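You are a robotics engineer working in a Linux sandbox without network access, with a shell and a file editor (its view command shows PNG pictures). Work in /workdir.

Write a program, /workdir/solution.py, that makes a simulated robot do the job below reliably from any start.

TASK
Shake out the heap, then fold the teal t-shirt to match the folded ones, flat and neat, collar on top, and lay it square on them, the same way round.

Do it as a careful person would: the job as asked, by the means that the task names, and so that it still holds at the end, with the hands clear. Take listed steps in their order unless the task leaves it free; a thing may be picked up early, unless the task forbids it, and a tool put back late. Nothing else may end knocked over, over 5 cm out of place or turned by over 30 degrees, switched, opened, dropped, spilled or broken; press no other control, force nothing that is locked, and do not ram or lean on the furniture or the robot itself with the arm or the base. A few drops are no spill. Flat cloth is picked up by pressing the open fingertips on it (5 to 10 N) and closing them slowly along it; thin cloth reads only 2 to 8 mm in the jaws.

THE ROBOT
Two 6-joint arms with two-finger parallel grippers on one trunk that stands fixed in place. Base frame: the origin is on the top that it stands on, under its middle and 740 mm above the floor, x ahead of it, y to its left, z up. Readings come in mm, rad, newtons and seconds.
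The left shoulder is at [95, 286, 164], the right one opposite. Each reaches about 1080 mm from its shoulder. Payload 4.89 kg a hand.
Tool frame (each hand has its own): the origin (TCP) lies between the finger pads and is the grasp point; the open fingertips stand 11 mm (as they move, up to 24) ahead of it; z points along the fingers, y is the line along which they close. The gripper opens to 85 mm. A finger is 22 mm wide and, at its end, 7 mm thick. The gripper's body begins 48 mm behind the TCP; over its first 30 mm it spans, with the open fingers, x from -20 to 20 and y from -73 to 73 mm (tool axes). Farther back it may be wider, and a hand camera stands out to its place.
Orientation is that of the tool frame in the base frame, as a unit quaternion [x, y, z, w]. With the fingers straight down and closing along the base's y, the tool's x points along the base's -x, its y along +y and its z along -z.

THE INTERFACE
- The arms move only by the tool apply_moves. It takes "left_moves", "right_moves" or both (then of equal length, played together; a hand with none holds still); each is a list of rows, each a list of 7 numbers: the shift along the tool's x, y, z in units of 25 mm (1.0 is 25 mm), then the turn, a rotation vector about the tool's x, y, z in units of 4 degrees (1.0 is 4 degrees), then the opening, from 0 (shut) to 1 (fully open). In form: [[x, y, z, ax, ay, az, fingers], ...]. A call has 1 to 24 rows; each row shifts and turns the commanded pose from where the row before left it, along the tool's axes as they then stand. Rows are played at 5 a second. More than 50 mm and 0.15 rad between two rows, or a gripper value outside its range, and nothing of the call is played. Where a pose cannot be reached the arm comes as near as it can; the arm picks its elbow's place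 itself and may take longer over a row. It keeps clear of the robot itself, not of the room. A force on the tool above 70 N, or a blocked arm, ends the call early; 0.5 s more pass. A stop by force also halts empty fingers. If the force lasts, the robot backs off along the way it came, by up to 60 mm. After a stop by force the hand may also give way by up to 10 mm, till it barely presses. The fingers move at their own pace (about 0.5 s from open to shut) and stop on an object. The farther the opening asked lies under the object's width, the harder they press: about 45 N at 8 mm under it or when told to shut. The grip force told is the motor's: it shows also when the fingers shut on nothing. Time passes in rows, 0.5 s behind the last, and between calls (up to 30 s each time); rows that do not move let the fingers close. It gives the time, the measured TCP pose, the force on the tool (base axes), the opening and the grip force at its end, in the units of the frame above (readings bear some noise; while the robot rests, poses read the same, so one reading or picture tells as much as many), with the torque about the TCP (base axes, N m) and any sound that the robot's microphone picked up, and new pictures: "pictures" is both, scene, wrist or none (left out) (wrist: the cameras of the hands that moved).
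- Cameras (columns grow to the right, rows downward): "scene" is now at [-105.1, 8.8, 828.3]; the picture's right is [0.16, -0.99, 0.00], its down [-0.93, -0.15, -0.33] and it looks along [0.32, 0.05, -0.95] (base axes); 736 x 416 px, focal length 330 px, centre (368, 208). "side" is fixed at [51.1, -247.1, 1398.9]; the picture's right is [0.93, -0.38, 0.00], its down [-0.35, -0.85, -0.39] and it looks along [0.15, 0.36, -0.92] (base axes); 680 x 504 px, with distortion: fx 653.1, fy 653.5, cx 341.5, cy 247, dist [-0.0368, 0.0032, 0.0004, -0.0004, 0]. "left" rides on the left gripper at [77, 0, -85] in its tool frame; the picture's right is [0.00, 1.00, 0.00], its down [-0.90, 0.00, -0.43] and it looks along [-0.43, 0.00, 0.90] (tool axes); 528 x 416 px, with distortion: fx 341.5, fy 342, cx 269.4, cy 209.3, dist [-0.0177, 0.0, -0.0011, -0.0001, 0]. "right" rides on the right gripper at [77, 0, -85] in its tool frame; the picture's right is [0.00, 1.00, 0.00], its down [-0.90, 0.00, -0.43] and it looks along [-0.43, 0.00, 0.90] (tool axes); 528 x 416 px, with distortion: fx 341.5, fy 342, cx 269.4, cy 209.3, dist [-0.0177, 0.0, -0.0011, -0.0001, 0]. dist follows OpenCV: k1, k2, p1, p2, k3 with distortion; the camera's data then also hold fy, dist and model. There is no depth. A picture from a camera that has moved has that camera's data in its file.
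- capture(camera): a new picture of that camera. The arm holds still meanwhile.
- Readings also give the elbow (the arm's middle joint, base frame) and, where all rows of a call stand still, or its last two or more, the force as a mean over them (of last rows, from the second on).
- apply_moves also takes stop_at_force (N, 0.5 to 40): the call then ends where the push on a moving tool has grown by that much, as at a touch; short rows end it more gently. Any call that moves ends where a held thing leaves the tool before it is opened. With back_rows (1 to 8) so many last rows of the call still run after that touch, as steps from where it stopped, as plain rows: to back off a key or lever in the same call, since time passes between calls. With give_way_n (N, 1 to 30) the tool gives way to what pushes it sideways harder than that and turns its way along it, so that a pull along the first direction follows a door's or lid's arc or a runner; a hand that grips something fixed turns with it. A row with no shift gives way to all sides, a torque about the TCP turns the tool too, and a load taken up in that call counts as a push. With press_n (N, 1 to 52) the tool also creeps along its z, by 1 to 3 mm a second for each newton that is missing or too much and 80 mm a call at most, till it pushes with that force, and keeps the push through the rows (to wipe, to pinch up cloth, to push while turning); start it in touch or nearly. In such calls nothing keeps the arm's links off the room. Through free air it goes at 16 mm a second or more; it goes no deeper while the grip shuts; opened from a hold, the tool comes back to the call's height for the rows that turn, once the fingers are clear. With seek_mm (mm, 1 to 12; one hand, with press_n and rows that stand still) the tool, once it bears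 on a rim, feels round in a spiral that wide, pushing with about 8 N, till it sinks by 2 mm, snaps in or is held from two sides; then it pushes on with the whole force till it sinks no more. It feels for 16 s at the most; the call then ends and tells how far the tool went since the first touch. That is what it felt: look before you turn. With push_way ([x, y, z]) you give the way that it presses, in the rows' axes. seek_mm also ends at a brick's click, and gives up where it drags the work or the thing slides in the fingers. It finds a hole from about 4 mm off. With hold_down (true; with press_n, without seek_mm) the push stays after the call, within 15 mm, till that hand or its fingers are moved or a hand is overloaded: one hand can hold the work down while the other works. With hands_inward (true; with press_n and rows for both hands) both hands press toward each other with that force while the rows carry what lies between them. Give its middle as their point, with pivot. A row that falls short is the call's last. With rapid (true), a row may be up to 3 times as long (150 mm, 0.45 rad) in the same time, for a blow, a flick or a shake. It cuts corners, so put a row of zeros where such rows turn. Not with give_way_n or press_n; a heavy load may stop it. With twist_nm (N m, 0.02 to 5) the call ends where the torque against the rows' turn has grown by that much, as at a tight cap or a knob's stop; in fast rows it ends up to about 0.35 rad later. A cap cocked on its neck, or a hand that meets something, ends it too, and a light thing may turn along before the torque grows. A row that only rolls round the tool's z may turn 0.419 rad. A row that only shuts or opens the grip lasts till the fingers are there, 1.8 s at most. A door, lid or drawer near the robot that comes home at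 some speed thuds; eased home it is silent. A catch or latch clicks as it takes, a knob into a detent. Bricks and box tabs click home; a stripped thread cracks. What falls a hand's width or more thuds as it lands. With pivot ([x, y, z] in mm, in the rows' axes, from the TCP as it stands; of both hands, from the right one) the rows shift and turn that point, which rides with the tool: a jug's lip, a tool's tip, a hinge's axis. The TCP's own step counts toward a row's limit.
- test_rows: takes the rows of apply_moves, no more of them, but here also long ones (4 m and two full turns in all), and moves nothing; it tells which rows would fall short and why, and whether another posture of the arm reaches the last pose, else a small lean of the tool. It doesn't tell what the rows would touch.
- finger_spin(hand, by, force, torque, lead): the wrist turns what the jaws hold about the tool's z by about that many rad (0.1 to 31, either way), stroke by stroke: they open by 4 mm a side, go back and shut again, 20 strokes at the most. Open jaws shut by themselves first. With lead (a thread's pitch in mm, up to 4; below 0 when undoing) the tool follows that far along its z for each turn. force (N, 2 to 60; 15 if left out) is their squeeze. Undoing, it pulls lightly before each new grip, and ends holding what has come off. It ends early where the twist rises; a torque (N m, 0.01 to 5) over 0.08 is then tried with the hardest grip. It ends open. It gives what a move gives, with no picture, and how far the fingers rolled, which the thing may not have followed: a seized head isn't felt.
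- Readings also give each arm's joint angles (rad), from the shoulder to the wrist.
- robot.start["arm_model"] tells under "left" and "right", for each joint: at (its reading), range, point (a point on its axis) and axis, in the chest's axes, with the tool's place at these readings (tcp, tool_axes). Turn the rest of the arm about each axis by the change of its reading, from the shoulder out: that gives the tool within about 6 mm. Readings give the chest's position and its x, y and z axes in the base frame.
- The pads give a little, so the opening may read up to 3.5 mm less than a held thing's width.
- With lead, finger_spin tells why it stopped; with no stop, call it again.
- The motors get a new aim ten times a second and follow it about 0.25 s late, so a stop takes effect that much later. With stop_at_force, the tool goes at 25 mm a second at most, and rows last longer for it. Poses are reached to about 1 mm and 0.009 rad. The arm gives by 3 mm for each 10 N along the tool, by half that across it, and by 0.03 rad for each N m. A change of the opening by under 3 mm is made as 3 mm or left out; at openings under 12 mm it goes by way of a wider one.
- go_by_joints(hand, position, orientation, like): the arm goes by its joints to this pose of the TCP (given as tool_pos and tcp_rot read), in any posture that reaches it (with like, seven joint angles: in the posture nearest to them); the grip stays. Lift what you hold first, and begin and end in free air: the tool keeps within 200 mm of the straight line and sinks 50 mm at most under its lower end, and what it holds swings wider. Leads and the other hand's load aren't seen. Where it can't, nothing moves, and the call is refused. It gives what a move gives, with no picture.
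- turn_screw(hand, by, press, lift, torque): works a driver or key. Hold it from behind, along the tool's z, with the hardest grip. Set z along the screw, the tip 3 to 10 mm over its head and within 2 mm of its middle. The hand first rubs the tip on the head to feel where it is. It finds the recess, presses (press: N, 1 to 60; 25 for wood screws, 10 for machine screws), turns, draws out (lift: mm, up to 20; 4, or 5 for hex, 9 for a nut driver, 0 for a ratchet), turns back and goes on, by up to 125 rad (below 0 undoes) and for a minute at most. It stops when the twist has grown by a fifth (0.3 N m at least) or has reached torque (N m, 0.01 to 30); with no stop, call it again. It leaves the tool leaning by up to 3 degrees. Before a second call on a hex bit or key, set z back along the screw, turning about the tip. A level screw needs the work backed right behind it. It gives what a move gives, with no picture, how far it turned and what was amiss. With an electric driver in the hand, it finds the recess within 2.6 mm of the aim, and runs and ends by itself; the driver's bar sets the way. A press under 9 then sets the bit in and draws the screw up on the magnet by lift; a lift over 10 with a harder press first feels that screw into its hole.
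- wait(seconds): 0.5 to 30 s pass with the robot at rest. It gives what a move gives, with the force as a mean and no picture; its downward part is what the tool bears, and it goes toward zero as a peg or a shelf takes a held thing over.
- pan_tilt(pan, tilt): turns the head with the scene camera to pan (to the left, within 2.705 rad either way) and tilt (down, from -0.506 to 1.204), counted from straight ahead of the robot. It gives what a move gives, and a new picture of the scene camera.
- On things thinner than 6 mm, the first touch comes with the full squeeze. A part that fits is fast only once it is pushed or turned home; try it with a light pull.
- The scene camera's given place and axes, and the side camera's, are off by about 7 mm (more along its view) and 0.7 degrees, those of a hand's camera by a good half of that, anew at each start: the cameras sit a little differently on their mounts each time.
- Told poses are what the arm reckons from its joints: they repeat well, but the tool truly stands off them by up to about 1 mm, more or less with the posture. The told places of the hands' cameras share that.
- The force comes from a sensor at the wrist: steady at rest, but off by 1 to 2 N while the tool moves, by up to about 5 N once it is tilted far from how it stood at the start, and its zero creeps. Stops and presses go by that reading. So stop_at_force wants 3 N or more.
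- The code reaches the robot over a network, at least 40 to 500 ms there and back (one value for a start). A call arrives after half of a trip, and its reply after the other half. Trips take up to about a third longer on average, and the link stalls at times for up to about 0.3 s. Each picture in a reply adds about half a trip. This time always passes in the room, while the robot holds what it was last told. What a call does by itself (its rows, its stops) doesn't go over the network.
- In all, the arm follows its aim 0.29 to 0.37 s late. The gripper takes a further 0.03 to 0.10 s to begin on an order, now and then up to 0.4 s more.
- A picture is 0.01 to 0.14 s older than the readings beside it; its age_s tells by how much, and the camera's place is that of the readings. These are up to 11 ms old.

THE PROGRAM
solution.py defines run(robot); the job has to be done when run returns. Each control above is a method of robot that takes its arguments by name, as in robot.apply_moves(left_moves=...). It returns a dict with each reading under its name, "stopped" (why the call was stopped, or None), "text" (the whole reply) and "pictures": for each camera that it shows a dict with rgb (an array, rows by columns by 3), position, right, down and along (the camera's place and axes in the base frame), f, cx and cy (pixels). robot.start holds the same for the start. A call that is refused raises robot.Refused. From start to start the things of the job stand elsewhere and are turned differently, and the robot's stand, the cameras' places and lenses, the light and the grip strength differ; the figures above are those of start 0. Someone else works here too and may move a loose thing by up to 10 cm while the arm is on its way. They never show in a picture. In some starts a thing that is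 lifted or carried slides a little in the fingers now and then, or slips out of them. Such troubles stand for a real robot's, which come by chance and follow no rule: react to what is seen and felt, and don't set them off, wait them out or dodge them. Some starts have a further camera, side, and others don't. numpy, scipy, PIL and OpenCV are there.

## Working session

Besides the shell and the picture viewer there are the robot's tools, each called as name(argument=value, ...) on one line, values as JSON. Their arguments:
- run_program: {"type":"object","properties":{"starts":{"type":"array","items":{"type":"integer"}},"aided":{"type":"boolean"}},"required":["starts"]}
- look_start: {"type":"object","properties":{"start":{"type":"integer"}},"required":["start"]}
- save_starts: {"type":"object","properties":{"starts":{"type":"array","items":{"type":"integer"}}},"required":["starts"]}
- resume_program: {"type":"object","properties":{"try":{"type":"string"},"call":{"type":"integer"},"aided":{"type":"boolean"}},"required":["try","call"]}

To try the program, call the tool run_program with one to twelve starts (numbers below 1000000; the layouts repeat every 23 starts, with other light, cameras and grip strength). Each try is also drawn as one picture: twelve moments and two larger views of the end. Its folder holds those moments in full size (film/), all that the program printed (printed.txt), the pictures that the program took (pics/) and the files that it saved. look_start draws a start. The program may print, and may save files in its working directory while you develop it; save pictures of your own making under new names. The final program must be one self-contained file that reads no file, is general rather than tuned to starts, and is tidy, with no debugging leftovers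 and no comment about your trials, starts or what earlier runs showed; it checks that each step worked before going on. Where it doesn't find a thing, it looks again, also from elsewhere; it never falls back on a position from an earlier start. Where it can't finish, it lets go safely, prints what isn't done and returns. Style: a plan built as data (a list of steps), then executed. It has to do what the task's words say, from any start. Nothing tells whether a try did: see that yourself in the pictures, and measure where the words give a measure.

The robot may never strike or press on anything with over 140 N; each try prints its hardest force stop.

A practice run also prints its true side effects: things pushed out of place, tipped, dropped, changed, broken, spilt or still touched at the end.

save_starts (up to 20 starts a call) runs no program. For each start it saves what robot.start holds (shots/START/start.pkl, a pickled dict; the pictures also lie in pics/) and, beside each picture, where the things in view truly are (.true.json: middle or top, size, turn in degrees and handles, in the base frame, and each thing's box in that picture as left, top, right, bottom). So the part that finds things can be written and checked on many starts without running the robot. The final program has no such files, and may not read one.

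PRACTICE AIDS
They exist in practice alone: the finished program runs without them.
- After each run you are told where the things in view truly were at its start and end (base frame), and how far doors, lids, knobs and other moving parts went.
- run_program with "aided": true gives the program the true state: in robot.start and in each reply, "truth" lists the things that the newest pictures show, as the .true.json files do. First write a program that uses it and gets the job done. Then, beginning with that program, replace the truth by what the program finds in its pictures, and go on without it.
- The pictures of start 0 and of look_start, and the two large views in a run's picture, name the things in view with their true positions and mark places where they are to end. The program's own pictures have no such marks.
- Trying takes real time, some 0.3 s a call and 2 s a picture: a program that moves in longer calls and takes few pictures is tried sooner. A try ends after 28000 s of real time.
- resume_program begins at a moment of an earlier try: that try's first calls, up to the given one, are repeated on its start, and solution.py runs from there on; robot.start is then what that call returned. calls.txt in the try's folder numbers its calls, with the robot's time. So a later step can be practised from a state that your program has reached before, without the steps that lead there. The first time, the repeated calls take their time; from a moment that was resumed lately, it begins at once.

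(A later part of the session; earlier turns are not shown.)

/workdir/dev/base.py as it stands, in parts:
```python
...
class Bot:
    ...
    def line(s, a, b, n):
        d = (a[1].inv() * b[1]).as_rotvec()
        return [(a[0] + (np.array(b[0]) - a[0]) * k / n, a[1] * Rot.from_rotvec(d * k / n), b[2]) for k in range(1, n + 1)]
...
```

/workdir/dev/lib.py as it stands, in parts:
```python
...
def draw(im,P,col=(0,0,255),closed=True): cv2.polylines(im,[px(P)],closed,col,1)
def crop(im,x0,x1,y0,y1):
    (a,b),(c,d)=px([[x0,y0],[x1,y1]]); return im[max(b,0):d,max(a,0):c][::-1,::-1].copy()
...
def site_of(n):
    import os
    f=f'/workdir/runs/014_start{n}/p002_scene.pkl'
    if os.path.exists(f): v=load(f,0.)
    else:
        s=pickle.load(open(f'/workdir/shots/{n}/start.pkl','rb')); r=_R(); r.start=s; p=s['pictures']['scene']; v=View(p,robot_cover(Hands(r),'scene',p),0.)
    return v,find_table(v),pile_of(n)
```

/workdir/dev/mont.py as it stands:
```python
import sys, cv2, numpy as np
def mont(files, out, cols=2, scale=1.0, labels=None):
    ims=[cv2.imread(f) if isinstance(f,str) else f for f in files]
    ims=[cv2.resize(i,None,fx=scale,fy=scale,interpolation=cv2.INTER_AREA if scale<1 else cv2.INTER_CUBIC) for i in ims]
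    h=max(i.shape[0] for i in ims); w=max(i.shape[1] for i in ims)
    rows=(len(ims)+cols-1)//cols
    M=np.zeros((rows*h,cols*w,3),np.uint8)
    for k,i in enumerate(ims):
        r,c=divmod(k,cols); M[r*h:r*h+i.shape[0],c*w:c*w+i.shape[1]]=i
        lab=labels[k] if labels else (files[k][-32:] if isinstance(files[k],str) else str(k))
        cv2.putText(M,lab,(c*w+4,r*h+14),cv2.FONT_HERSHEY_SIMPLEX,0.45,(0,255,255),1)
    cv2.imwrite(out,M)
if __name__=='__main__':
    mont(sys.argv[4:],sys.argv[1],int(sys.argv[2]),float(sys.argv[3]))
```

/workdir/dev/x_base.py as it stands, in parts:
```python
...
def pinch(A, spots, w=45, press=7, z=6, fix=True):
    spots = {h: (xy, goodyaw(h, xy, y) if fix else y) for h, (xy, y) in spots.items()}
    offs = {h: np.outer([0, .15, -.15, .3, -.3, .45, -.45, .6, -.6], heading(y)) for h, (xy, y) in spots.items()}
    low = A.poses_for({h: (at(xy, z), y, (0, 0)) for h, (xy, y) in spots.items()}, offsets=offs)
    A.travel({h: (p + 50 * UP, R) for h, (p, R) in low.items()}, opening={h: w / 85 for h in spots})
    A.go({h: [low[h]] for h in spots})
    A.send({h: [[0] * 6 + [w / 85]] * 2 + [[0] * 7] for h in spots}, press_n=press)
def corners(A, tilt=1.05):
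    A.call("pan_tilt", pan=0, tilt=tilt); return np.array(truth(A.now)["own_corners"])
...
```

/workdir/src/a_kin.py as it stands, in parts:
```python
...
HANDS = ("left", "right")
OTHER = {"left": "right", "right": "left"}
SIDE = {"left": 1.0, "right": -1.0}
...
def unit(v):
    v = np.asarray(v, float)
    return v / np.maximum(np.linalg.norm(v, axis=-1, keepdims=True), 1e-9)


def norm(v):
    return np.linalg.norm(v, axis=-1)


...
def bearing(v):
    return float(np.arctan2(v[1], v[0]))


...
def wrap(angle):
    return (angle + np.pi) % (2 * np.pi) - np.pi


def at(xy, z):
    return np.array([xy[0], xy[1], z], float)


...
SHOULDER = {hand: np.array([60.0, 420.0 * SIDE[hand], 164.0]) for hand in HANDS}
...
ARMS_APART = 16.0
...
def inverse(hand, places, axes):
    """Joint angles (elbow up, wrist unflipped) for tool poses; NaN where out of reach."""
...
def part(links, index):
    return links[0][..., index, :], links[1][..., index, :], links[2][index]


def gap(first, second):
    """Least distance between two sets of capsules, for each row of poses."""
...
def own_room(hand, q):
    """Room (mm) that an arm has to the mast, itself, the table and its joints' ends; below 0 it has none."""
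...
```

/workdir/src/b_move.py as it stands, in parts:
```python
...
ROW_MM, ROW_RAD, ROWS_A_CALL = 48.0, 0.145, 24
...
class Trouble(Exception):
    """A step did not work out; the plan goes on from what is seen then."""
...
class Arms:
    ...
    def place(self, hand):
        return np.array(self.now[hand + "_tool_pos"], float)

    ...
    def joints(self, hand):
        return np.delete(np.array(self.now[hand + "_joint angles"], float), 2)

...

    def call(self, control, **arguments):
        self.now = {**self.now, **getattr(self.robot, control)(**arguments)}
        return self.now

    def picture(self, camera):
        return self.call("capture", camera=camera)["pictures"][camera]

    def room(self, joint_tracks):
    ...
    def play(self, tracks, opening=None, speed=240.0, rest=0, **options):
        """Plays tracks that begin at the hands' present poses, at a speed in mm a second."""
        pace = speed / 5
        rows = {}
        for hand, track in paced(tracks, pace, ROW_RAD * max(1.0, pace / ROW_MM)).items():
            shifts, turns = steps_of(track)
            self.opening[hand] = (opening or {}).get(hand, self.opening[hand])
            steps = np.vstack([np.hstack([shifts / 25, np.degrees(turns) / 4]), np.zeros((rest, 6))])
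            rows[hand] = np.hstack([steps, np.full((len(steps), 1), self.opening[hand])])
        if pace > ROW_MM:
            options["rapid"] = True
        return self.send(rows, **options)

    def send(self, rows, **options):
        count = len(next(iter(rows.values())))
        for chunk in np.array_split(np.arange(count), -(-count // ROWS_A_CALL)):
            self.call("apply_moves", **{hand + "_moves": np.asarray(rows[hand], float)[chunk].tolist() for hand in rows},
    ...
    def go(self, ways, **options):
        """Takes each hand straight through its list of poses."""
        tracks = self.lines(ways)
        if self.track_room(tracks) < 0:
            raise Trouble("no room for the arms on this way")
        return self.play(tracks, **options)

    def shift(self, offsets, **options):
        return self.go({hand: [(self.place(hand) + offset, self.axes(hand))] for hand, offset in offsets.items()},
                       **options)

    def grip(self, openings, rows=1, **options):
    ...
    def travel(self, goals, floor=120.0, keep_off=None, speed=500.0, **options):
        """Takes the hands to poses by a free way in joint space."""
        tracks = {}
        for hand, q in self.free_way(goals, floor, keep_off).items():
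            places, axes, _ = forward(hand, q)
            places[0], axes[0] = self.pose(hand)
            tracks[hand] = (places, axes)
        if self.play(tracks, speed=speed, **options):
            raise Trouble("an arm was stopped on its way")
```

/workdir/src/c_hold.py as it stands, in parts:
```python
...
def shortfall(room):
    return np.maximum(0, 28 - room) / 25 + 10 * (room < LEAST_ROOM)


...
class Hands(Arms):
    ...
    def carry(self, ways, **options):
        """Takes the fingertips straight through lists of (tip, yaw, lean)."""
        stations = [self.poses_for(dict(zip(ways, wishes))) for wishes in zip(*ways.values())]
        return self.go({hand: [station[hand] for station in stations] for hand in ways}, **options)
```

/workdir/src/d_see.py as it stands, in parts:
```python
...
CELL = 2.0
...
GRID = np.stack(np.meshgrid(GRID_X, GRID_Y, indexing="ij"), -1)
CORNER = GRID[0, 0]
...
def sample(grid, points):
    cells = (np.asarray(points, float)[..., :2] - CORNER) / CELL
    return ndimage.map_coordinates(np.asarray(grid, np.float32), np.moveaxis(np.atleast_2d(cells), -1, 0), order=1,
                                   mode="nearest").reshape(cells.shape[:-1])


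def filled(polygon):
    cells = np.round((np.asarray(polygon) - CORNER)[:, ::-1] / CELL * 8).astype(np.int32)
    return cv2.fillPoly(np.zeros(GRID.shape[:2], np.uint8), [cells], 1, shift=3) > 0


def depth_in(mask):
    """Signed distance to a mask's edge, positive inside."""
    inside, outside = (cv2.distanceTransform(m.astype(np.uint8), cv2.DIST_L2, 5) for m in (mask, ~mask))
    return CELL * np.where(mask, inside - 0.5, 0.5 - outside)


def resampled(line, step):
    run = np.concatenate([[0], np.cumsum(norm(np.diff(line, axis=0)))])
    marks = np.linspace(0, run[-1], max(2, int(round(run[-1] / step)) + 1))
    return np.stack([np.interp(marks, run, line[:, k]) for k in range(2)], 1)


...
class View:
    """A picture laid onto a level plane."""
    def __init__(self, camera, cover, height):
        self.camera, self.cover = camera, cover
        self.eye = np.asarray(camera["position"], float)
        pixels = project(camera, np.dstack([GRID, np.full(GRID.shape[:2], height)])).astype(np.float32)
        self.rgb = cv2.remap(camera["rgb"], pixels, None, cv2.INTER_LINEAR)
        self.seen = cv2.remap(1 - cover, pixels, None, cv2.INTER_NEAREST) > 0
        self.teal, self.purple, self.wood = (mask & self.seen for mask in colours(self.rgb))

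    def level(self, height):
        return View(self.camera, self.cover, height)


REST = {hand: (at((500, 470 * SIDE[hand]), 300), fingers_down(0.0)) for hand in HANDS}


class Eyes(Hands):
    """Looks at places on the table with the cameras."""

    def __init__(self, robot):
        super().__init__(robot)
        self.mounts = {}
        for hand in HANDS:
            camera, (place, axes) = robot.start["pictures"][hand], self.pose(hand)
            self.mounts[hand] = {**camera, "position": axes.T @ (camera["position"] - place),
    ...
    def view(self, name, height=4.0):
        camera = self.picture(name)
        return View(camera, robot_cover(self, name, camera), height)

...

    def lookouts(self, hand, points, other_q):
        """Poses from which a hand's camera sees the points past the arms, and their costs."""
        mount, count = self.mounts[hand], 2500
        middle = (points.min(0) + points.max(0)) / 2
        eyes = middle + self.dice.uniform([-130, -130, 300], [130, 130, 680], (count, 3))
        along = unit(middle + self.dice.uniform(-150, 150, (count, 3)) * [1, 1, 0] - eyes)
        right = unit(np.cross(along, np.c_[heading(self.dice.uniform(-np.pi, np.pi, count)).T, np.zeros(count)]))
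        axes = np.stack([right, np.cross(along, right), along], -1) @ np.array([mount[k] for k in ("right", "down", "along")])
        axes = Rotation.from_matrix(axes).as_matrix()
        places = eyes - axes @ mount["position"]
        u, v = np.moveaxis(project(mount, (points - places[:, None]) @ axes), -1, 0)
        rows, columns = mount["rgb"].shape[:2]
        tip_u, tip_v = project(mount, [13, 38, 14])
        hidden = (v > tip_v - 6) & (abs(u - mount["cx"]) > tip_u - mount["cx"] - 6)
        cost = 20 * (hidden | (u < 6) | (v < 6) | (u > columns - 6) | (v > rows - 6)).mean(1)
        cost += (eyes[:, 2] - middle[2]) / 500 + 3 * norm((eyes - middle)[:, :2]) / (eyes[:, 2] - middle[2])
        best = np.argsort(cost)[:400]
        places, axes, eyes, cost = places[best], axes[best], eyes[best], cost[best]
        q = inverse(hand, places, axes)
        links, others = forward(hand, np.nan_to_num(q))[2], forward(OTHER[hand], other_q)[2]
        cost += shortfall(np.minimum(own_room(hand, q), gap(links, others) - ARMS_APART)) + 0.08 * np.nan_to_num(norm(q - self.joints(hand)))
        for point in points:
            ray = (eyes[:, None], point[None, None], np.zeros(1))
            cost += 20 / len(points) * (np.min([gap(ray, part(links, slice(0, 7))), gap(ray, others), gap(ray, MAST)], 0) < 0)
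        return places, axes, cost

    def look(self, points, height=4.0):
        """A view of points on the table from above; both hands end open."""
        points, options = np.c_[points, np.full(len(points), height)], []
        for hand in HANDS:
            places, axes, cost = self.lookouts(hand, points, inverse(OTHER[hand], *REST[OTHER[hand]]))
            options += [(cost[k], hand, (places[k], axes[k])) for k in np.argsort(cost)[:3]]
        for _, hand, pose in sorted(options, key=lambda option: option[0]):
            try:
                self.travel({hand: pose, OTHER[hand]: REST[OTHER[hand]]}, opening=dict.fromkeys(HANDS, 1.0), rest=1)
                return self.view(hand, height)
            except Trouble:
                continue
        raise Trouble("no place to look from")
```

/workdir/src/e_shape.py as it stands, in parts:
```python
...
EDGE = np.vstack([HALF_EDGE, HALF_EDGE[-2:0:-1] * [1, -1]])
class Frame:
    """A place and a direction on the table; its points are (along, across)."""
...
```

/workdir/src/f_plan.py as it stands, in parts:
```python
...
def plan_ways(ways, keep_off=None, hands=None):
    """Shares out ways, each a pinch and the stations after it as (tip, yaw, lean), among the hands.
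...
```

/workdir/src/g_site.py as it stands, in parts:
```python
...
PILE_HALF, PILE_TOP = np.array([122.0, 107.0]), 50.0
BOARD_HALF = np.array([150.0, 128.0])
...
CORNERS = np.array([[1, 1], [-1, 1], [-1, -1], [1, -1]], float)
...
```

```bash
cd /workdir && python3 - <<'EOF'
import re
s=open('src/b_move.py').read()
s=s.replace('''    def call(self, control, **arguments):
        self.now = {**self.now, **getattr(self.robot, control)(**arguments)}
        return self.now
''','''    def call(self, control, **arguments):
        try:
            self.now = {**self.now, **getattr(self.robot, control)(**arguments)}
        except self.robot.Refused as refusal:
            raise Trouble(f"{control} was refused: {refusal}")
        return self.now
''')
s=s.replace('''        if pace > ROW_MM:
            options["rapid"] = True
        return self.send(rows, **options)
''','''        if pace > ROW_MM:
            options["rapid"] = True
        stopped = self.send(rows, **options)
        if "stop_at_force" not in options:
            if stopped or max(norm(self.place(hand) - places[-1]) for hand, (places, _) in tracks.items()) > 15:
                raise Trouble(stopped or "an arm fell short")
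''')
s=s.replace('''        return self.play(tracks, **options)

    def shift(self, offsets, **options):
        return self.go({hand: [(self.place(hand) + offset, self.axes(hand))] for hand, offset in offsets.items()},
                       **options)
''','''        self.play(tracks, **options)

    def shift(self, offsets, **options):
        self.go({hand: [(self.place(hand) + offset, self.axes(hand))] for hand, offset in offsets.items()}, **options)
''')
s=s.replace('''        if self.play(tracks, speed=speed, **options):
            raise Trouble("an arm was stopped on its way")
''','''        self.play(tracks, speed=speed, **options)
''')
open('src/b_move.py','w').write(s)

s=open('src/d_see.py').read()
s=s.replace('''    def level(self, height):
        return View(self.camera, self.cover, height)
''','''    def level(self, height):
        return View(self.camera, self.cover, height)

    def hide(self, points):
        """Takes what lies behind the body with these corner points as not seen."""
        cast = self.eye + (points - self.eye) * ((self.eye[2] - self.height) / (self.eye[2] - points[:, 2]))[:, None]
        self.seen = self.seen & ~filled(cv2.convexHull(cast[:, :2].astype(np.float32))[:, 0])
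        self.teal, self.purple, self.wood = (mask & self.seen for mask in (self.teal, self.purple, self.wood))
        return self

    def add(self, other):
        """Fills in from another view what this one does not show."""
        for name in ("teal", "purple", "wood", "seen"):
            setattr(self, name, np.where(self.seen, getattr(self, name), getattr(other, name)))
''')
s=s.replace('''        self.camera, self.cover = camera, cover
''','''        self.camera, self.cover, self.height = camera, cover, height
''')
s=s[:s.index('    def look(self')]+'''    def look(self, points, height=4.0, hands=HANDS, keep_off=None):
        """A view of points on the table from above, by one of the given hands; these end open."""
        points, options = np.c_[points, np.full(len(points), height)], []
        for hand in hands:
            resting = {OTHER[hand]: REST[OTHER[hand]]} if OTHER[hand] in hands else {}
            other_q = inverse(OTHER[hand], *REST[OTHER[hand]]) if resting else self.joints(OTHER[hand])
            places, axes, cost = self.lookouts(hand, points, other_q, keep_off)
            options += [(cost[k], hand, {hand: (places[k], axes[k]), **resting}) for k in np.argsort(cost)[:4]]
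        for _, hand, goals in sorted(options, key=lambda option: option[0]):
            try:
                self.travel(goals, keep_off=keep_off, opening=dict.fromkeys(hands, 1.0), rest=1)
                return self.view(hand, height)
            except Trouble:
                continue
        raise Trouble("no place to look from")
'''
s=s.replace('def lookouts(self, hand, points, other_q):','def lookouts(self, hand, points, other_q, keep_off):')
s=s.replace('''        cost += shortfall(np.minimum(own_room(hand, q), gap(links, others) - ARMS_APART)) + 0.08 * np.nan_to_num(norm(q - self.joints(hand)))
''','''        room = np.minimum(own_room(hand, q), gap(links, others) - ARMS_APART)
        if keep_off is not None:
            room = np.minimum(room, gap(part(links, slice(3, 11)), keep_off))
        cost += shortfall(room) + 0.08 * np.nan_to_num(norm(q - self.joints(hand)))
''')
open('src/d_see.py','w').write(s)
s=open('src/c_hold.py').read()
s=s.replace('        return self.go({hand: [station','        self.go({hand: [station')
open('src/c_hold.py','w').write(s)
EOF
cat >> src/g_site.py <<'EOF'


MAST_FOOT, ARM_FOOT = 42.0, 70.0


class Site:
    """The table with what stands on it, as distances from each of its points."""

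    def __init__(self, table, pile):
        self.table, self.pile = table, pile
        feet = [norm(GRID - SHOULDER[hand][:2]) - ARM_FOOT for hand in HANDS]
        self.posts = np.min([norm(GRID) - MAST_FOOT, *feet], 0)
        self.board = -depth_in(filled(pile(CORNERS * BOARD_HALF)))
        self.free = np.min([table, self.posts, self.board], 0)
        self.pile_box = np.array([at(corner, z) for corner in pile(CORNERS * (PILE_HALF + 9)) for z in (8, PILE_TOP)])
        rods = [[at(pile([end, across]), 15) for across in (-70, 0, 70)] for end in (-85, 85)]
        self.pile_rods = (np.array(rods[0]), np.array(rods[1]), np.full(3, 42.0))

    def takes_pinch(self, point, way, opening):
        """Whether both fingers, closing along a way, come down on the free table."""
        return sample(self.free, point + np.outer([-1, 1], way) * (opening / 2 + 4)).min() > 8
EOF
cat > src/i_ways.py <<'EOF'


# ---------------------------------------------------------------- the ways of the fingertips
# A way is a list of stations (fingertips' place, yaw, lean); its first station is a pinch.

PINCH_OPENING, PINCH_FORCE = 42.0, 7.0
HANG_HEIGHT, TRAIL, CORNER_SPAN = 590.0, 200.0, 420.0
FOLD_LINE = 104.0
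FOLD_LEAN = 0.6


def inward(frame, side, size):
    """A lean that keeps the wrist of the hand on that side of a frame away from the other hand."""
    return size * np.array([0.3, -side]) @ frame.axes


def trail_line(lane, hand):
    """Where the lowest tip of the hanging shirt is to come down, and the way that its hand then goes."""
    way = np.array([0.3, 0.95 * SIDE[hand]]) @ lane.axes
    return lane([-20, 0]) - 60 * way, way


def hang_way(lane, hand, yaw, length):
    """From hanging the shirt up by one hand to trailing its end on the table."""
    spot, way = trail_line(lane, hand)
    return [(at(spot + run * way, z), yaw, inward(lane, SIDE[hand], 0.3))
            for run, z in ((0, 380), (0, HANG_HEIGHT), (0, length), (TRAIL, length - TRAIL))]


def lay_way(frame, side, yaw, first, last, half_span):
    """Lays cloth that hangs from two hands down along a frame, from first to last."""
    drop = last - first + 20
    return [(at(frame([first + share * (last - first), side * half_span]), z), yaw, inward(frame, side, size) - back * frame.axes[0])
            for share, z, size, back in ((0, drop + 10, 0.2, 0), (0.45, 0.4 * drop, 0.2, 0), (1, 14, 0.05, 0.5))]


def opening_way(lane, side, yaw):
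    """Lays down the shirt that hangs by two opposite corners."""
    return [(at(lane([-40, side * 190]), 390), yaw, inward(lane, side, 0.3))] + lay_way(lane, side, yaw, -150, 150, CORNER_SPAN / 2)


def swung(start, end, half_span, z, side, yaw):
    """Stations that carry two hands from one frame to another at a fixed span."""
    turn = wrap(end.angle - start.angle)
    frames = [(Frame(start.origin + share * (end.origin - start.origin), start.angle + share * turn), share * turn)
              for share in np.linspace(0, 1, 2 + int(abs(turn) / 0.6))]
    return [(at(frame([0, side * half_span]), z), yaw + turned, inward(frame, side, 0.25)) for frame, turned in frames]


def shoulder_ways(grips, yaws, middle, bed, along, half_span):
    """From pinching the shoulders, the left one first, to shaking over the middle and laying the shirt on its bed."""
    angle = bearing(grips[0] - grips[1]) - np.pi / 2
    ways = []
    for side, grip, yaw in zip((1, -1), grips, yaws):
        square = yaw + wrap(2 * (angle + np.pi / 2 - yaw)) / 2
        carried = swung(Frame(middle, angle), Frame(bed([-224, 0]), bed.angle), half_span - 12, 500, side, square)
        ways.append([(at(grip, 6), yaw, (0, 0)), (at(grip, 150), yaw, inward(Frame(middle, angle), side, 0.1)), *carried[:-1],
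                     *lay_way(bed, side, carried[-1][1], -232, along, half_span)])
    return ways


def leaving(way, toward):
    """A way with a last station that draws the opened fingers off the cloth."""
    tip, yaw, lean = way[-1]
    return way + [(tip + at(25 * toward, 65), yaw, lean)]


def fold_way(start, end, yaw, rest_height):
    """Carries an edge over in an arc a little flatter than the flap's own."""
    toward, length = unit(end - start), norm(end - start)
    top = 0.36 * length
    arc = ((0.17, 0.7 * top + 6, -0.2), (0.5, top + 6, 0.2), (0.8, 0.6 * top + rest_height, 0.7), (1, rest_height, 1))
    return leaving([(at(start, 6), yaw, (0, 0))] + [(at(start + share * length * toward, z), yaw, -toward * FOLD_LEAN * lean)
                                                    for share, z, lean in arc], toward)


def side_ways(shirt, side, grips, line=FOLD_LINE):
    """Folds the points grips of one side, as (along, out), over the line."""
    return [fold_way(shirt([along, side * out]), shirt([along, side * (2 * line - out + 8)]), shirt.angle, 16)
            for along, out in grips]


def half_ways(shirt, grips, top):
    """Folds the hem, held at grips, up to the top."""
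    return [fold_way(shirt(grip), shirt([top - 28, grip[1]]), shirt.angle + np.pi / 2, 26) for grip in grips]


def stack_ways(fold, target, length):
    """Turns the packet over like a page, from the frame at the middle of its fold to the one on the pile."""
    ways = []
    for side in (1, -1):
        across, yaw = side * 80, fold.angle + np.pi / 2
        carried = swung(Frame(fold([124, 0]), fold.angle), Frame(target([-length - 15, 0]), target.angle), 80, 335, side, yaw)
        laid = [(at(target([along, across]), PILE_TOP + z), carried[-1][1], -target.axes[0] * FOLD_LEAN * lean)
                for along, z, lean in ((2 - length, length - 10, 0), (-152, 140, 0.3), (-62, 60, 0.7), (-8, 18, 1))]
        ways.append(leaving([(at(fold([10, across]), 22), yaw, (0, 0)), (at(fold([74, across]), 170), yaw, (0, 0)), *carried, *laid],
                            target.axes[0]))
    return ways


# ---------------------------------------------------------------- choosing where to work

SHOULDER_GRIP = np.array([186.0, 152.0])
SIDE_GRIPS = np.array([[120.0, 251.0], [-212.0, 156.0]])
HEM_GRIPS = np.array([[-225.0, 80.0], [-225.0, -80.0]])
LANE_EDGE = resampled(np.array([[165, 235], [165, -235], [-40, -215], [-165, -120], [-165, 190], [165, 235]], float), 40)
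LANE_GRIPS = np.array([[-150.0, 90.0], [-70.0, -195.0]])


def ranked_frames(terms):
    """Frames on the table, best first; terms are (points, distance map, wanted distance, weight)."""
    origins = GRID[::4, ::4][terms[0][1][::4, ::4] > 110]
    origins = origins[(origins[:, 0] > 0) & (origins[:, 0] < 600) & (np.abs(origins[:, 1]) < 350)]
    found = []
    for angle in np.radians(np.arange(-120, 121, 5)):
        cost = 0.3 * angle ** 2 + (norm(origins - [330, 0]) / 250) ** 2
        for points, distance, wanted, weight in terms:
            cells = ((origins[:, None] + Frame((0, 0), angle)(points) - CORNER) / CELL).astype(int)
            cells = np.clip(cells, 0, np.array(distance.shape) - 1)
            cost = cost + weight * (np.maximum(0, wanted - distance[cells[..., 0], cells[..., 1]]).max(1) / 20) ** 2
        for _ in range(3):
            best = np.argmin(cost)
            found.append((cost[best], Frame(origins[best], angle)))
            cost = np.where(norm(origins - origins[best]) < 20, np.inf, cost)
    return sorted(found, key=lambda entry: entry[0])


def cheapest(frames, jobs, site):
    """The frame that costs least once the arms' jobs there are counted in."""
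    best = (np.inf, None)
    for cost, frame in frames[:70]:
        if cost > best[0] - 0.5:
            break
        for ways, hands in jobs(frame):
            cost += 0.3 * plan_ways(ways, site.pile_rods, hands)[0]
            if cost >= best[0]:
                break
        else:
            best = (cost, frame)
    if best[1] is None:
        raise Trouble("no place on the table within the arms' reach")
    return best[1]


def choose_lane(site):
    """Where the shirt is hung up and first laid half open."""
    def jobs(lane):
        yield [opening_way(lane, side, lane.angle + np.pi / 2) for side in (1, -1)], HANDS
        yield [[(at(grip, z), lane.angle + np.pi / 2, (0, 0)) for z in (6, 150)] for grip in lane(LANE_GRIPS)], HANDS

    return cheapest(ranked_frames([(LANE_EDGE, site.table, 25, 1), (LANE_EDGE, site.board, 30, 0.6),
                                   (LANE_EDGE, site.posts, 50, 0.4), (LANE_GRIPS, site.posts, 80, 0.5)]), jobs, site)


def choose_bed(site, lane):
    """Where the shirt is laid flat and folded."""
    def jobs(bed):
        yield shoulder_ways(lane(LANE_GRIPS), [lane.angle + np.pi / 2] * 2, lane.origin, bed, *SHOULDER_GRIP), HANDS
        yield half_ways(bed, HEM_GRIPS, 234), None
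        yield side_ways(bed, 1, SIDE_GRIPS), None
        yield side_ways(bed, -1, SIDE_GRIPS), None
        yield stack_ways(bed, Frame(site.pile([119, 0]), site.pile.angle), 238), None

    edge = resampled(np.vstack([EDGE, EDGE[:1]]), 30)
    body = edge[np.abs(edge[:, 1]) < 180]
    grips = np.vstack([SIDE_GRIPS, SIDE_GRIPS * [1, -1]])
    return cheapest(ranked_frames([(body, site.table, 20, 1), (edge, site.table, 15, 0.3), (edge, site.board, 15, 0.7),
                                   (edge, site.posts, 30, 1), (grips, site.posts, 60, 0.5), (grips, site.board, 35, 0.5)]), jobs, site)
EOF
cat > dev/t4.py <<'EOF'
exec(open('/workdir/dev/lib.py').read())
import time
ns=[int(a) for a in sys.argv[2:]]
for n in ns:
    v,table,G=site_of(n); site=Site(table,G); t=time.process_time(); im=v.rgb[...,::-1].copy(); lab=str(n)
    try:
        lane=choose_lane(site); draw(im,lane(LANE_EDGE),(255,128,0)); lab+=' lane %.0f'%np.degrees(lane.angle)
        bed=choose_bed(site,lane); draw(im,bed(EDGE),(0,255,255)); lab+=' bed %.0f'%np.degrees(bed.angle)
        e=bed(resampled(np.vstack([EDGE,EDGE[:1]]),10)); lab+=' t%.0f b%.0f p%.0f'%tuple(sample(m,e).min() for m in (site.table,site.board,site.posts))
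    except Trouble as e: lab+=' '+str(e)[:10]
    print(lab,'cpu %.0f'%(time.process_time()-t),flush=True)
    pickle.dump((crop(im,-200,750,-520,520),lab),open(f'/tmp/plan{n}.pkl','wb'))
EOF
export OMP_NUM_THREADS=1; (python3 dev/t4.py a 0 2 3 7 8 9 10 15 17 19 1 > /tmp/o1 2>&1 &  python3 dev/t4.py b 4 5 6 11 12 13 14 16 18 20 21 22 > /tmp/o2 2>&1; wait); cat /tmp/o1 /tmp/o2
```

```text
0 lane 25 bed -60 t17 b20 p52 cpu 9
2 lane -45 no place o cpu 11
3 lane -45 no place o cpu 12
7 lane 0 no place o cpu 8
8 lane 25 bed -60 t22 b-4 p62 cpu 11
9 lane -45 no place o cpu 12
10 lane -55 bed 0 t11 b-5 p25 cpu 15
15 lane -45 bed 55 t13 b12 p143 cpu 14
17 lane 5 bed 55 t-5 b0 p112 cpu 11
19 lane -45 no place o cpu 12
1 lane 0 no place o cpu 15
4 lane -10 bed -10 t19 b14 p63 cpu 14
5 lane -5 no place o cpu 11
6 lane 15 no place o cpu 17
11 lane 0 bed -5 t19 b53 p65 cpu 21
12 lane -15 bed -10 t23 b14 p102 cpu 6
13 lane -15 bed -25 t15 b105 p28 cpu 15
14 lane -10 bed 0 t35 b14 p96 cpu 26
16 lane 0 bed -10 t21 b42 p84 cpu 10
18 lane 0 bed -25 t16 b194 p28 cpu 16
20 lane 0 bed -5 t23 b17 p63 cpu 21
21 lane -10 bed -5 t19 b14 p67 cpu 22
22 lane 20 no place o cpu 19
```

```bash
cd /workdir && cat > dev/t5.py <<'EOF'
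exec(open('/workdir/dev/lib.py').read())
_ch=cheapest
def cheapest(frames,jobs,site):
    if len(list(jobs(frames[0][1])))<3: 
        f=_ch(frames,jobs,site); print(' lane',np.round(f.origin),round(np.degrees(f.angle))); return f
    seen=set()
    for cost,frame in frames:
        a=round(np.degrees(frame.angle))
        if a in seen: continue
        seen.add(a)
        print('  %4d'%a,np.round(frame.origin),'geo %.1f'%cost,['%.1f'%plan_ways(w,site.pile_rods,h)[0] for w,h in jobs(frame)],flush=True)
        if len(seen)>=7: break
for n in [int(a) for a in sys.argv[1:]]:
    v,table,G=site_of(n); site=Site(table,G); print(n); choose_bed(site,choose_lane(site))
EOF
export OMP_NUM_THREADS=1; (python3 dev/t5.py 2 3 7 9 19 10 > /tmp/o1 2>&1 &  python3 dev/t5.py 1 5 6 15 17  > /tmp/o2 2>&1; wait); cat /tmp/o1 /tmp/o2
```

```text
2
 lane [108.   0.] -45
     5 [164.  32.] geo 0.5 ['1.4', 'inf', 'inf', 'inf', '2.8']
     0 [156.  16.] geo 0.5 ['1.1', 'inf', 'inf', 'inf', '2.7']
    10 [156.  32.] geo 0.5 ['1.2', '3.6', 'inf', 'inf', '2.8']
    -5 [156.   0.] geo 0.5 ['0.7', 'inf', 'inf', 'inf', '2.7']
    15 [156.  32.] geo 0.5 ['1.2', 'inf', 'inf', 'inf', '2.8']
    20 [156.  40.] geo 0.5 ['1.2', 'inf', 'inf', 'inf', '2.8']
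   -10 [148.  -8.] geo 0.5 ['0.7', 'inf', 'inf', 'inf', '2.7']
3
 lane [108.   0.] -45
    10 [164.  24.] geo 0.5 ['1.4', '3.6', 'inf', 'inf', '2.4']
    15 [164.  24.] geo 0.5 ['1.4', 'inf', 'inf', 'inf', '2.4']
     5 [156.   8.] geo 0.5 ['1.2', 'inf', 'inf', 'inf', '2.4']
    20 [164.  24.] geo 0.5 ['1.3', 'inf', 'inf', 'inf', '2.4']
     0 [156.  -8.] geo 0.5 ['1.1', 'inf', 'inf', 'inf', '2.4']
    25 [164.  24.] geo 0.5 ['1.4', 'inf', 'inf', '4.3', '2.4']
    30 [164.  24.] geo 0.5 ['1.8', 'inf', 'inf', '3.5', '2.4']
7
 lane [84. 16.] 0
     5 [140.  -8.] geo 0.6 ['1.0', 'inf', 'inf', 'inf', '1.2']
     0 [132. -16.] geo 0.6 ['0.9', 'inf', 'inf', 'inf', '1.2']
    10 [132.   0.] geo 0.6 ['0.9', 'inf', 'inf', 'inf', '1.2']
    15 [132.   0.] geo 0.7 ['0.9', 'inf', 'inf', '3.8', '1.3']
    -5 [132. -32.] geo 0.7 ['0.9', 'inf', 'inf', 'inf', '1.2']
    20 [132.   0.] geo 0.7 ['0.8', 'inf', 'inf', '3.3', '1.6']
    25 [132.   8.] geo 0.7 ['0.7', 'inf', 'inf', '3.2', '1.7']
9
 lane [108.   0.] -45
   -25 [172. -16.] geo 0.5 ['1.2', 'inf', '4.0', 'inf', '0.4']
   -15 [164. -16.] geo 0.5 ['0.7', 'inf', 'inf', 'inf', '0.4']
     0 [164.   8.] geo 0.5 ['0.7', 'inf', 'inf', 'inf', '0.4']
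    10 [164.  24.] geo 0.5 ['1.1', '3.1', 'inf', 'inf', '0.4']
     5 [164.  16.] geo 0.5 ['0.9', '3.1', 'inf', 'inf', '0.4']
   -20 [172.  -8.] geo 0.5 ['0.7', 'inf', '4.5', 'inf', '0.4']
    15 [164.  32.] geo 0.5 ['1.1', 'inf', 'inf', 'inf', '0.4']
19
 lane [108.   0.] -45
    20 [132.   0.] geo 0.7 ['0.9', 'inf', 'inf', '3.3', '0.8']
    10 [124.  -8.] geo 0.7 ['1.2', 'inf', 'inf', '3.6', '0.6']
    15 [132.   0.] geo 0.7 ['1.2', 'inf', 'inf', '3.8', '0.5']
    25 [132.   0.] geo 0.7 ['0.9', 'inf', 'inf', '3.5', 'inf']
     5 [124. -16.] geo 0.7 ['1.2', 'inf', 'inf', 'inf', '0.6']
    30 [132.   0.] geo 0.7 ['inf', 'inf', 'inf', 'inf', 'inf']
     0 [124. -24.] geo 0.7 ['1.1', 'inf', 'inf', 'inf', '0.5']
10
 lane [ 52. -56.] -55
   -20 [348. 216.] geo 0.9 ['inf', 'inf', '2.9', '3.0', '0.5']
   -25 [380. 216.] geo 0.9 ['inf', 'inf', '2.7', '2.6', '0.6']
   -15 [356. 232.] geo 0.9 ['inf', 'inf', '2.8', '3.0', '0.6']
   -30 [372. 216.] geo 0.9 ['inf', 'inf', '3.0', '3.2', '0.6']
   -10 [380. 240.] geo 1.0 ['inf', 'inf', '2.8', '2.8', '0.7']
   -45 [116. -24.] geo 1.0 ['inf', 'inf', '2.2', '3.4', 'inf']
   -50 [116. -48.] geo 1.0 ['1.8', 'inf', '2.4', '4.1', '1.4']
1
 lane [ 308. -128.] 0
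   -25 [ 252. -176.] geo 0.8 ['inf', 'inf', '4.2', 'inf', '0.7']
   -30 [ 244. -176.] geo 0.9 ['inf', '1.5', '4.2', 'inf', '0.7']
   -20 [ 252. -184.] geo 0.9 ['1.5', 'inf', '4.5', 'inf', '0.7']
   -15 [ 140. -112.] geo 1.0 ['inf', 'inf', 'inf', 'inf', '0.7']
   -35 [ 244. -176.] geo 1.1 ['inf', '1.5', '3.6', 'inf', '0.7']
   -50 [ 92. -56.] geo 1.2 ['inf', 'inf', '2.4', '3.8', '1.3']
   -55 [ 92. -72.] geo 1.3 ['inf', 'inf', '2.6', '4.0', '0.9']
5
 lane [ 332. -160.] -5
   -10 [ 284. -136.] geo 0.4 ['inf', 'inf', '3.7', 'inf', 'inf']
   -15 [ 284. -144.] geo 0.4 ['inf', 'inf', '2.7', '2.2', 'inf']
    -5 [ 292. -128.] geo 0.4 ['inf', 'inf', '3.5', 'inf', 'inf']
   -20 [ 284. -160.] geo 0.5 ['inf', 'inf', '2.6', '1.7', 'inf']
   -25 [ 284. -176.] geo 0.6 ['inf', 'inf', '1.9', '1.9', 'inf']
   -30 [ 276. -184.] geo 0.7 ['inf', '1.0', '2.1', 'inf', 'inf']
   -35 [ 276. -192.] geo 0.8 ['inf', '0.8', '1.8', 'inf', 'inf']
6
 lane [356. 120.] 15
   -10 [348.  80.] geo 0.1 ['0.2', 'inf', '1.1', '1.7', 'inf']
    -5 [332. 104.] geo 0.2 ['0.2', 'inf', 'inf', '2.1', 'inf']
     0 [356. 112.] geo 0.2 ['0.2', 'inf', 'inf', '0.9', 'inf']
   -15 [348. 112.] geo 0.3 ['0.2', 'inf', '1.5', '2.2', 'inf']
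     5 [348. 128.] geo 0.3 ['0.2', 'inf', 'inf', '1.1', 'inf']
    10 [348. 144.] geo 0.4 ['0.2', 'inf', 'inf', '0.9', 'inf']
   -20 [356. 136.] geo 0.4 ['0.4', 'inf', '1.4', '1.9', 'inf']
15
 lane [108.   0.] -45
    30 [132. -16.] geo 0.7 ['inf', 'inf', 'inf', 'inf', 'inf']
    25 [124. -16.] geo 0.7 ['inf', 'inf', 'inf', 'inf', 'inf']
   -50 [156. -40.] geo 0.8 ['inf', 'inf', '2.1', 'inf', 'inf']
    35 [132. -24.] geo 0.8 ['inf', 'inf', '3.7', 'inf', 'inf']
    20 [124. -24.] geo 0.8 ['1.4', 'inf', 'inf', 'inf', 'inf']
    15 [116. -24.] geo 0.8 ['1.3', 'inf', 'inf', '2.8', 'inf']
    10 [116. -32.] geo 0.8 ['1.2', 'inf', 'inf', '2.6', 'inf']
17
 lane [68. 16.] 5
    20 [116. -24.] geo 0.9 ['1.2', 'inf', 'inf', 'inf', 'inf']
    15 [116. -32.] geo 0.9 ['1.1', 'inf', 'inf', '2.6', 'inf']
     5 [100. -40.] geo 0.9 ['0.9', 'inf', 'inf', '1.9', 'inf']
    10 [108. -40.] geo 0.9 ['1.0', 'inf', 'inf', '2.2', 'inf']
    35 [124. -32.] geo 0.9 ['inf', 'inf', '2.7', 'inf', 'inf']
    40 [124. -24.] geo 0.9 ['inf', 'inf', '2.6', 'inf', 'inf']
   -45 [396. 192.] geo 1.0 ['inf', 'inf', '3.5', '2.8', '0.8']
```

```bash
cd /workdir && python3 - <<'EOF'
s=open('src/i_ways.py').read()
s=s.replace('''LANE_EDGE = resampled(np.array([[165, 235], [165, -235], [-40, -215], [-165, -120], [-165, 190], [165, 235]], float), 40)
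''','''LANE_EDGE = np.array([[165, 235], [165, -235], [-40, -215], [-165, -120], [-165, 190]], float)
''')
s=s.replace('''def ranked_frames(terms):''','''def covering(polygon):
    """Points along a polygon's edge and, more sparsely, within it."""
    edge = np.vstack([polygon, polygon[:1]])
    return np.vstack([polygon, resampled(edge, 30), resampled(0.7 * edge, 60), resampled(0.35 * edge, 60), [[0, 0]]])


def ranked_frames(terms):''')
s=s.replace('''    return cheapest(ranked_frames([(LANE_EDGE, site.table, 25, 1), (LANE_EDGE, site.board, 30, 0.6),
                                   (LANE_EDGE, site.posts, 50, 0.4), (LANE_GRIPS, site.posts, 80, 0.5)]), jobs, site)''','''    cloth = covering(LANE_EDGE)
    return cheapest(ranked_frames([(LANE_EDGE, site.table, 25, 1), (cloth, site.board, 30, 0.6),
                                   (cloth, site.posts, 50, 0.4), (LANE_GRIPS, site.posts, 80, 0.5)]), jobs, site)''')
s=s.replace('''    edge = resampled(np.vstack([EDGE, EDGE[:1]]), 30)
    body = edge[np.abs(edge[:, 1]) < 180]
''','''    cloth, body = covering(EDGE), EDGE[np.abs(EDGE[:, 1]) < 180]
''')
s=s.replace('''(edge, site.table, 15, 0.3), (edge, site.board, 15, 0.7),
                                   (edge, site.posts, 30, 1)''','''(EDGE, site.table, 15, 0.3), (cloth, site.board, 15, 0.7),
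                                   (cloth, site.posts, 30, 1)''')
s=s.replace('''def half_ways(shirt, grips, top):
    """Folds the hem, held at grips, up to the top."""
    return [fold_way(shirt(grip), shirt([top - 28, grip[1]]), shirt.angle + np.pi / 2, 26) for grip in grips]''','''def half_ways(shirt, grips, top, turn=np.pi / 2):
    """Folds the hem, held at grips, up to the top."""
    return [fold_way(shirt(grip), shirt([top - 28, grip[1]]), shirt.angle + turn * np.sign(grip[1]), 26) for grip in grips]''')
s=s.replace('''        yield half_ways(bed, HEM_GRIPS, 234), None
''','''        yield half_ways(bed, HEM_GRIPS, 234), None
        yield half_ways(bed, HEM_GRIPS+[[10,16],[10,-16]], 244, 0), None
        yield half_ways(bed, HEM_GRIPS+[[2,14],[2,-14]], 236, np.pi/4), None
''')
open('src/i_ways.py','w').write(s)
EOF
export OMP_NUM_THREADS=1; (python3 dev/t5.py 0 2 3 7 9 19 10 > /tmp/o1 2>&1 &  python3 dev/t5.py 1 5 6 15 17 4 > /tmp/o2 2>&1; wait); cat /tmp/o1 /tmp/o2 | tr -d "',"
```

```text
0
 lane [236. 120.] 20
   -55 [252.  64.] geo 0.5 [inf 3.5 3.1 3.0 1.5 1.7 3.1]
   -60 [252.  72.] geo 0.5 [2.9 3.4 3.3 2.6 1.4 2.1 3.1]
   -65 [260.  72.] geo 0.6 [2.1 inf 3.1 2.5 1.6 1.9 3.1]
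   -50 [260.  64.] geo 0.6 [2.2 4.1 3.6 3.2 1.4 2.0 3.1]
   -70 [260.  72.] geo 0.6 [2.0 inf 2.9 2.2 1.4 1.9 3.3]
   -75 [268.  88.] geo 0.7 [2.1 inf 2.6 2.2 1.8 2.5 3.1]
   -80 [268.  72.] geo 1.6 [2.0 inf 2.8 2.9 1.6 1.9 3.1]
2
 lane [92. 24.] -5
   -55 [236.  64.] geo 0.9 [inf 3.5 3.7 3.0 2.0 1.9 2.8]
   -60 [228.  64.] geo 1.2 [inf 3.4 3.4 2.8 2.2 2.1 3.4]
   -50 [252.  64.] geo 1.7 [2.7 4.0 3.6 3.6 1.7 1.9 2.7]
     0 [124.  32.] geo 1.9 [0.5 inf inf inf inf inf 2.7]
    25 [124.  24.] geo 2.0 [0.4 inf inf inf inf 3.3 inf]
    -5 [124.  24.] geo 2.0 [0.4 inf inf inf 3.3 inf 2.7]
    10 [116.  56.] geo 2.1 [inf inf inf inf inf inf 2.8]
3
 lane [92. 24.] -5
     0 [124.  32.] geo 1.9 [0.7 inf inf inf inf inf 2.6]
    25 [124.  24.] geo 2.0 [0.5 inf inf inf inf 3.3 2.6]
    10 [116.  56.] geo 2.1 [0.7 inf inf inf inf inf 2.6]
    -5 [124.  24.] geo 2.1 [0.5 inf inf inf 3.3 inf 2.6]
   -25 [124. -24.] geo 2.1 [0.2 inf inf inf 3.3 inf 2.6]
     5 [124. -16.] geo 2.1 [0.4 inf inf inf inf inf 2.6]
    20 [124.  16.] geo 2.1 [0.5 inf inf inf inf 3.7 2.6]
7
 lane [60. 80.] -5
    25 [124.  24.] geo 2.0 [0.4 inf inf inf inf 3.3 1.3]
     0 [124. -32.] geo 2.1 [0.7 inf inf inf inf inf 1.3]
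    10 [124.  -8.] geo 2.1 [0.7 inf inf inf inf 3.6 1.3]
     5 [124. -16.] geo 2.1 [0.7 inf inf inf inf inf 1.3]
    20 [124.  16.] geo 2.2 [0.7 inf inf inf inf 3.7 1.3]
    -5 [124. -40.] geo 2.2 [0.7 inf inf inf inf inf 1.3]
   -10 [116. -48.] geo 2.2 [0.5 inf inf inf inf inf 1.4]
9
 lane [260.   0.] -40
   -60 [236.  64.] geo 0.7 [inf 3.3 3.4 2.6 1.7 2.1 0.9]
   -65 [236.  48.] geo 0.7 [inf 3.1 3.1 2.5 1.4 1.5 1.1]
   -55 [244.  56.] geo 0.7 [inf 3.6 3.1 2.6 1.7 1.9 0.4]
   -70 [236.  40.] geo 1.2 [inf 3.7 3.0 2.2 1.3 1.4 1.2]
    25 [124.  24.] geo 2.1 [0.7 inf inf inf inf 3.3 0.6]
    10 [124.  -8.] geo 2.1 [0.7 inf inf inf inf 3.6 0.6]
     0 [124. -32.] geo 2.1 [0.7 inf inf inf inf inf 0.6]
19
 lane [92. 32.] 0
    10 [124.  -8.] geo 2.1 [0.7 inf inf inf inf 3.6 0.6]
     0 [124. -32.] geo 2.1 [0.5 inf inf inf inf inf 0.6]
     5 [124. -16.] geo 2.1 [0.7 inf inf inf inf inf 0.6]
    20 [124.  16.] geo 2.2 [0.3 inf inf inf inf 3.7 0.6]
    -5 [116. -40.] geo 2.2 [0.4 inf inf inf inf inf 2.4]
    25 [124.  24.] geo 2.2 [0.2 inf inf inf inf 3.3 0.6]
   -10 [116. -56.] geo 2.3 [inf inf inf inf inf inf 0.7]
10
 lane [ 68. -56.] -55
   -55 [100. -80.] geo 3.1 [inf inf inf inf 2.9 5.6 0.7]
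   -60 [ 92. -88.] geo 3.1 [inf inf inf inf 2.7 4.8 0.6]
   -45 [140. -32.] geo 3.2 [inf inf inf inf 2.3 inf 3.2]
   -65 [ 84. -96.] geo 3.3 [inf inf inf inf 2.2 4.4 0.6]
   -50 [116. -64.] geo 3.3 [inf inf inf inf 2.9 5.5 0.8]
   -40 [132. -32.] geo 3.6 [inf inf inf inf 3.0 inf 3.1]
   -70 [  76. -104.] geo 3.6 [inf inf inf inf 2.1 4.0 0.6]
1
 lane [ 308. -128.] 0
   -25 [ 252. -168.] geo 0.8 [inf inf 3.2 1.2 4.3 inf 0.7]
   -20 [ 252. -176.] geo 1.0 [inf inf 3.1 inf 4.6 2.7 0.7]
   -30 [ 244. -168.] geo 1.0 [inf inf 2.4 0.7 4.0 inf 0.7]
   -35 [ 244. -168.] geo 1.1 [inf 1.5 2.3 0.7 4.1 inf 0.7]
   -95 [ 252. -144.] geo 1.6 [inf inf inf inf 1.3 1.0 0.7]
  -100 [ 260. -152.] geo 1.6 [inf inf inf inf 1.3 0.9 0.7]
   -15 [ 260. -184.] geo 1.7 [inf inf 3.4 inf 4.1 3.3 0.7]
5
 lane [ 332. -160.] -5
   -10 [ 284. -136.] geo 0.4 [inf inf 2.8 1.8 3.7 inf inf]
   -15 [ 284. -144.] geo 0.4 [inf inf 2.6 0.9 2.7 2.2 inf]
    -5 [ 292. -128.] geo 0.4 [inf inf 3.5 inf 3.5 inf inf]
   -20 [ 284. -160.] geo 0.5 [inf inf 2.4 0.7 2.6 1.7 inf]
   -25 [ 284. -176.] geo 0.6 [inf inf 2.1 0.7 1.9 1.9 inf]
   -30 [ 276. -184.] geo 0.7 [inf 1.0 1.9 0.9 2.1 inf inf]
   -35 [ 276. -192.] geo 0.8 [inf 0.8 2.0 0.7 1.8 inf inf]
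6
 lane [356. 120.] 15
   -10 [348.  80.] geo 0.1 [0.2 inf 2.1 1.3 1.1 1.7 inf]
    -5 [340. 104.] geo 0.2 [0.2 inf 2.2 1.2 2.3 1.8 inf]
     0 [348. 112.] geo 0.2 [0.2 inf 2.0 0.8 inf 1.3 inf]
     5 [348. 128.] geo 0.3 [0.2 inf 2.4 0.5 inf 1.1 inf]
   -15 [348. 128.] geo 0.3 [0.4 inf 1.9 inf 2.2 2.1 inf]
    10 [348. 144.] geo 0.4 [0.2 inf 2.3 0.5 inf 0.9 inf]
   -20 [356. 136.] geo 0.4 [0.4 inf 1.8 inf 1.4 1.9 inf]
15
 lane [148. -64.] -60
   -55 [100. -80.] geo 2.5 [inf inf inf inf 2.9 5.6 0.7]
   -15 [108. -64.] geo 2.6 [inf inf inf inf inf inf 0.7]
   -60 [ 92. -88.] geo 2.7 [inf inf inf inf 2.7 4.8 0.6]
   -50 [108. -72.] geo 2.8 [inf inf inf inf 2.8 6.1 0.7]
   -65 [ 84. -96.] geo 2.8 [inf inf inf inf 2.2 4.4 0.6]
     5 [124. -24.] geo 2.9 [0.9 inf inf inf inf 3.3 0.7]
   -45 [140. -32.] geo 3.0 [inf inf inf inf 2.8 inf 3.0]
17
 lane [ 76. -56.] -55
   -55 [132. -56.] geo 3.0 [inf inf inf inf 2.0 4.4 3.0]
   -65 [ 84. -96.] geo 3.1 [inf inf inf inf 2.2 4.4 0.6]
   -60 [124. -64.] geo 3.2 [inf inf inf inf 1.9 3.7 1.5]
   -70 [  76. -104.] geo 3.3 [inf inf inf inf 2.1 4.0 0.6]
   -50 [116. -64.] geo 3.4 [inf inf inf inf 3.2 5.5 0.8]
     5 [124. -24.] geo 3.5 [0.8 inf inf inf inf 3.3 0.7]
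   -80 [100.  96.] geo 3.6 [inf inf inf inf inf inf inf]
4
 lane [332. -88.] -10
   -10 [332. -72.] geo 0.1 [0.4 0.2 1.5 0.2 0.6 1.4 0.9]
   -15 [324. -80.] geo 0.1 [0.4 0.4 1.5 0.1 0.9 1.3 0.9]
    -5 [332. -88.] geo 0.1 [0.4 inf 2.0 0.5 0.8 1.5 0.9]
   -20 [332. -96.] geo 0.2 [0.4 0.4 1.7 0.1 0.7 1.0 0.9]
     0 [ 332. -120.] geo 0.2 [0.5 inf 2.3 1.0 1.6 inf 0.9]
   -25 [ 332. -104.] geo 0.2 [0.4 1.1 1.8 0.3 0.7 0.7 0.9]
   -30 [ 324. -120.] geo 0.3 [0.4 inf 1.9 0.6 0.6 0.8 0.9]
```

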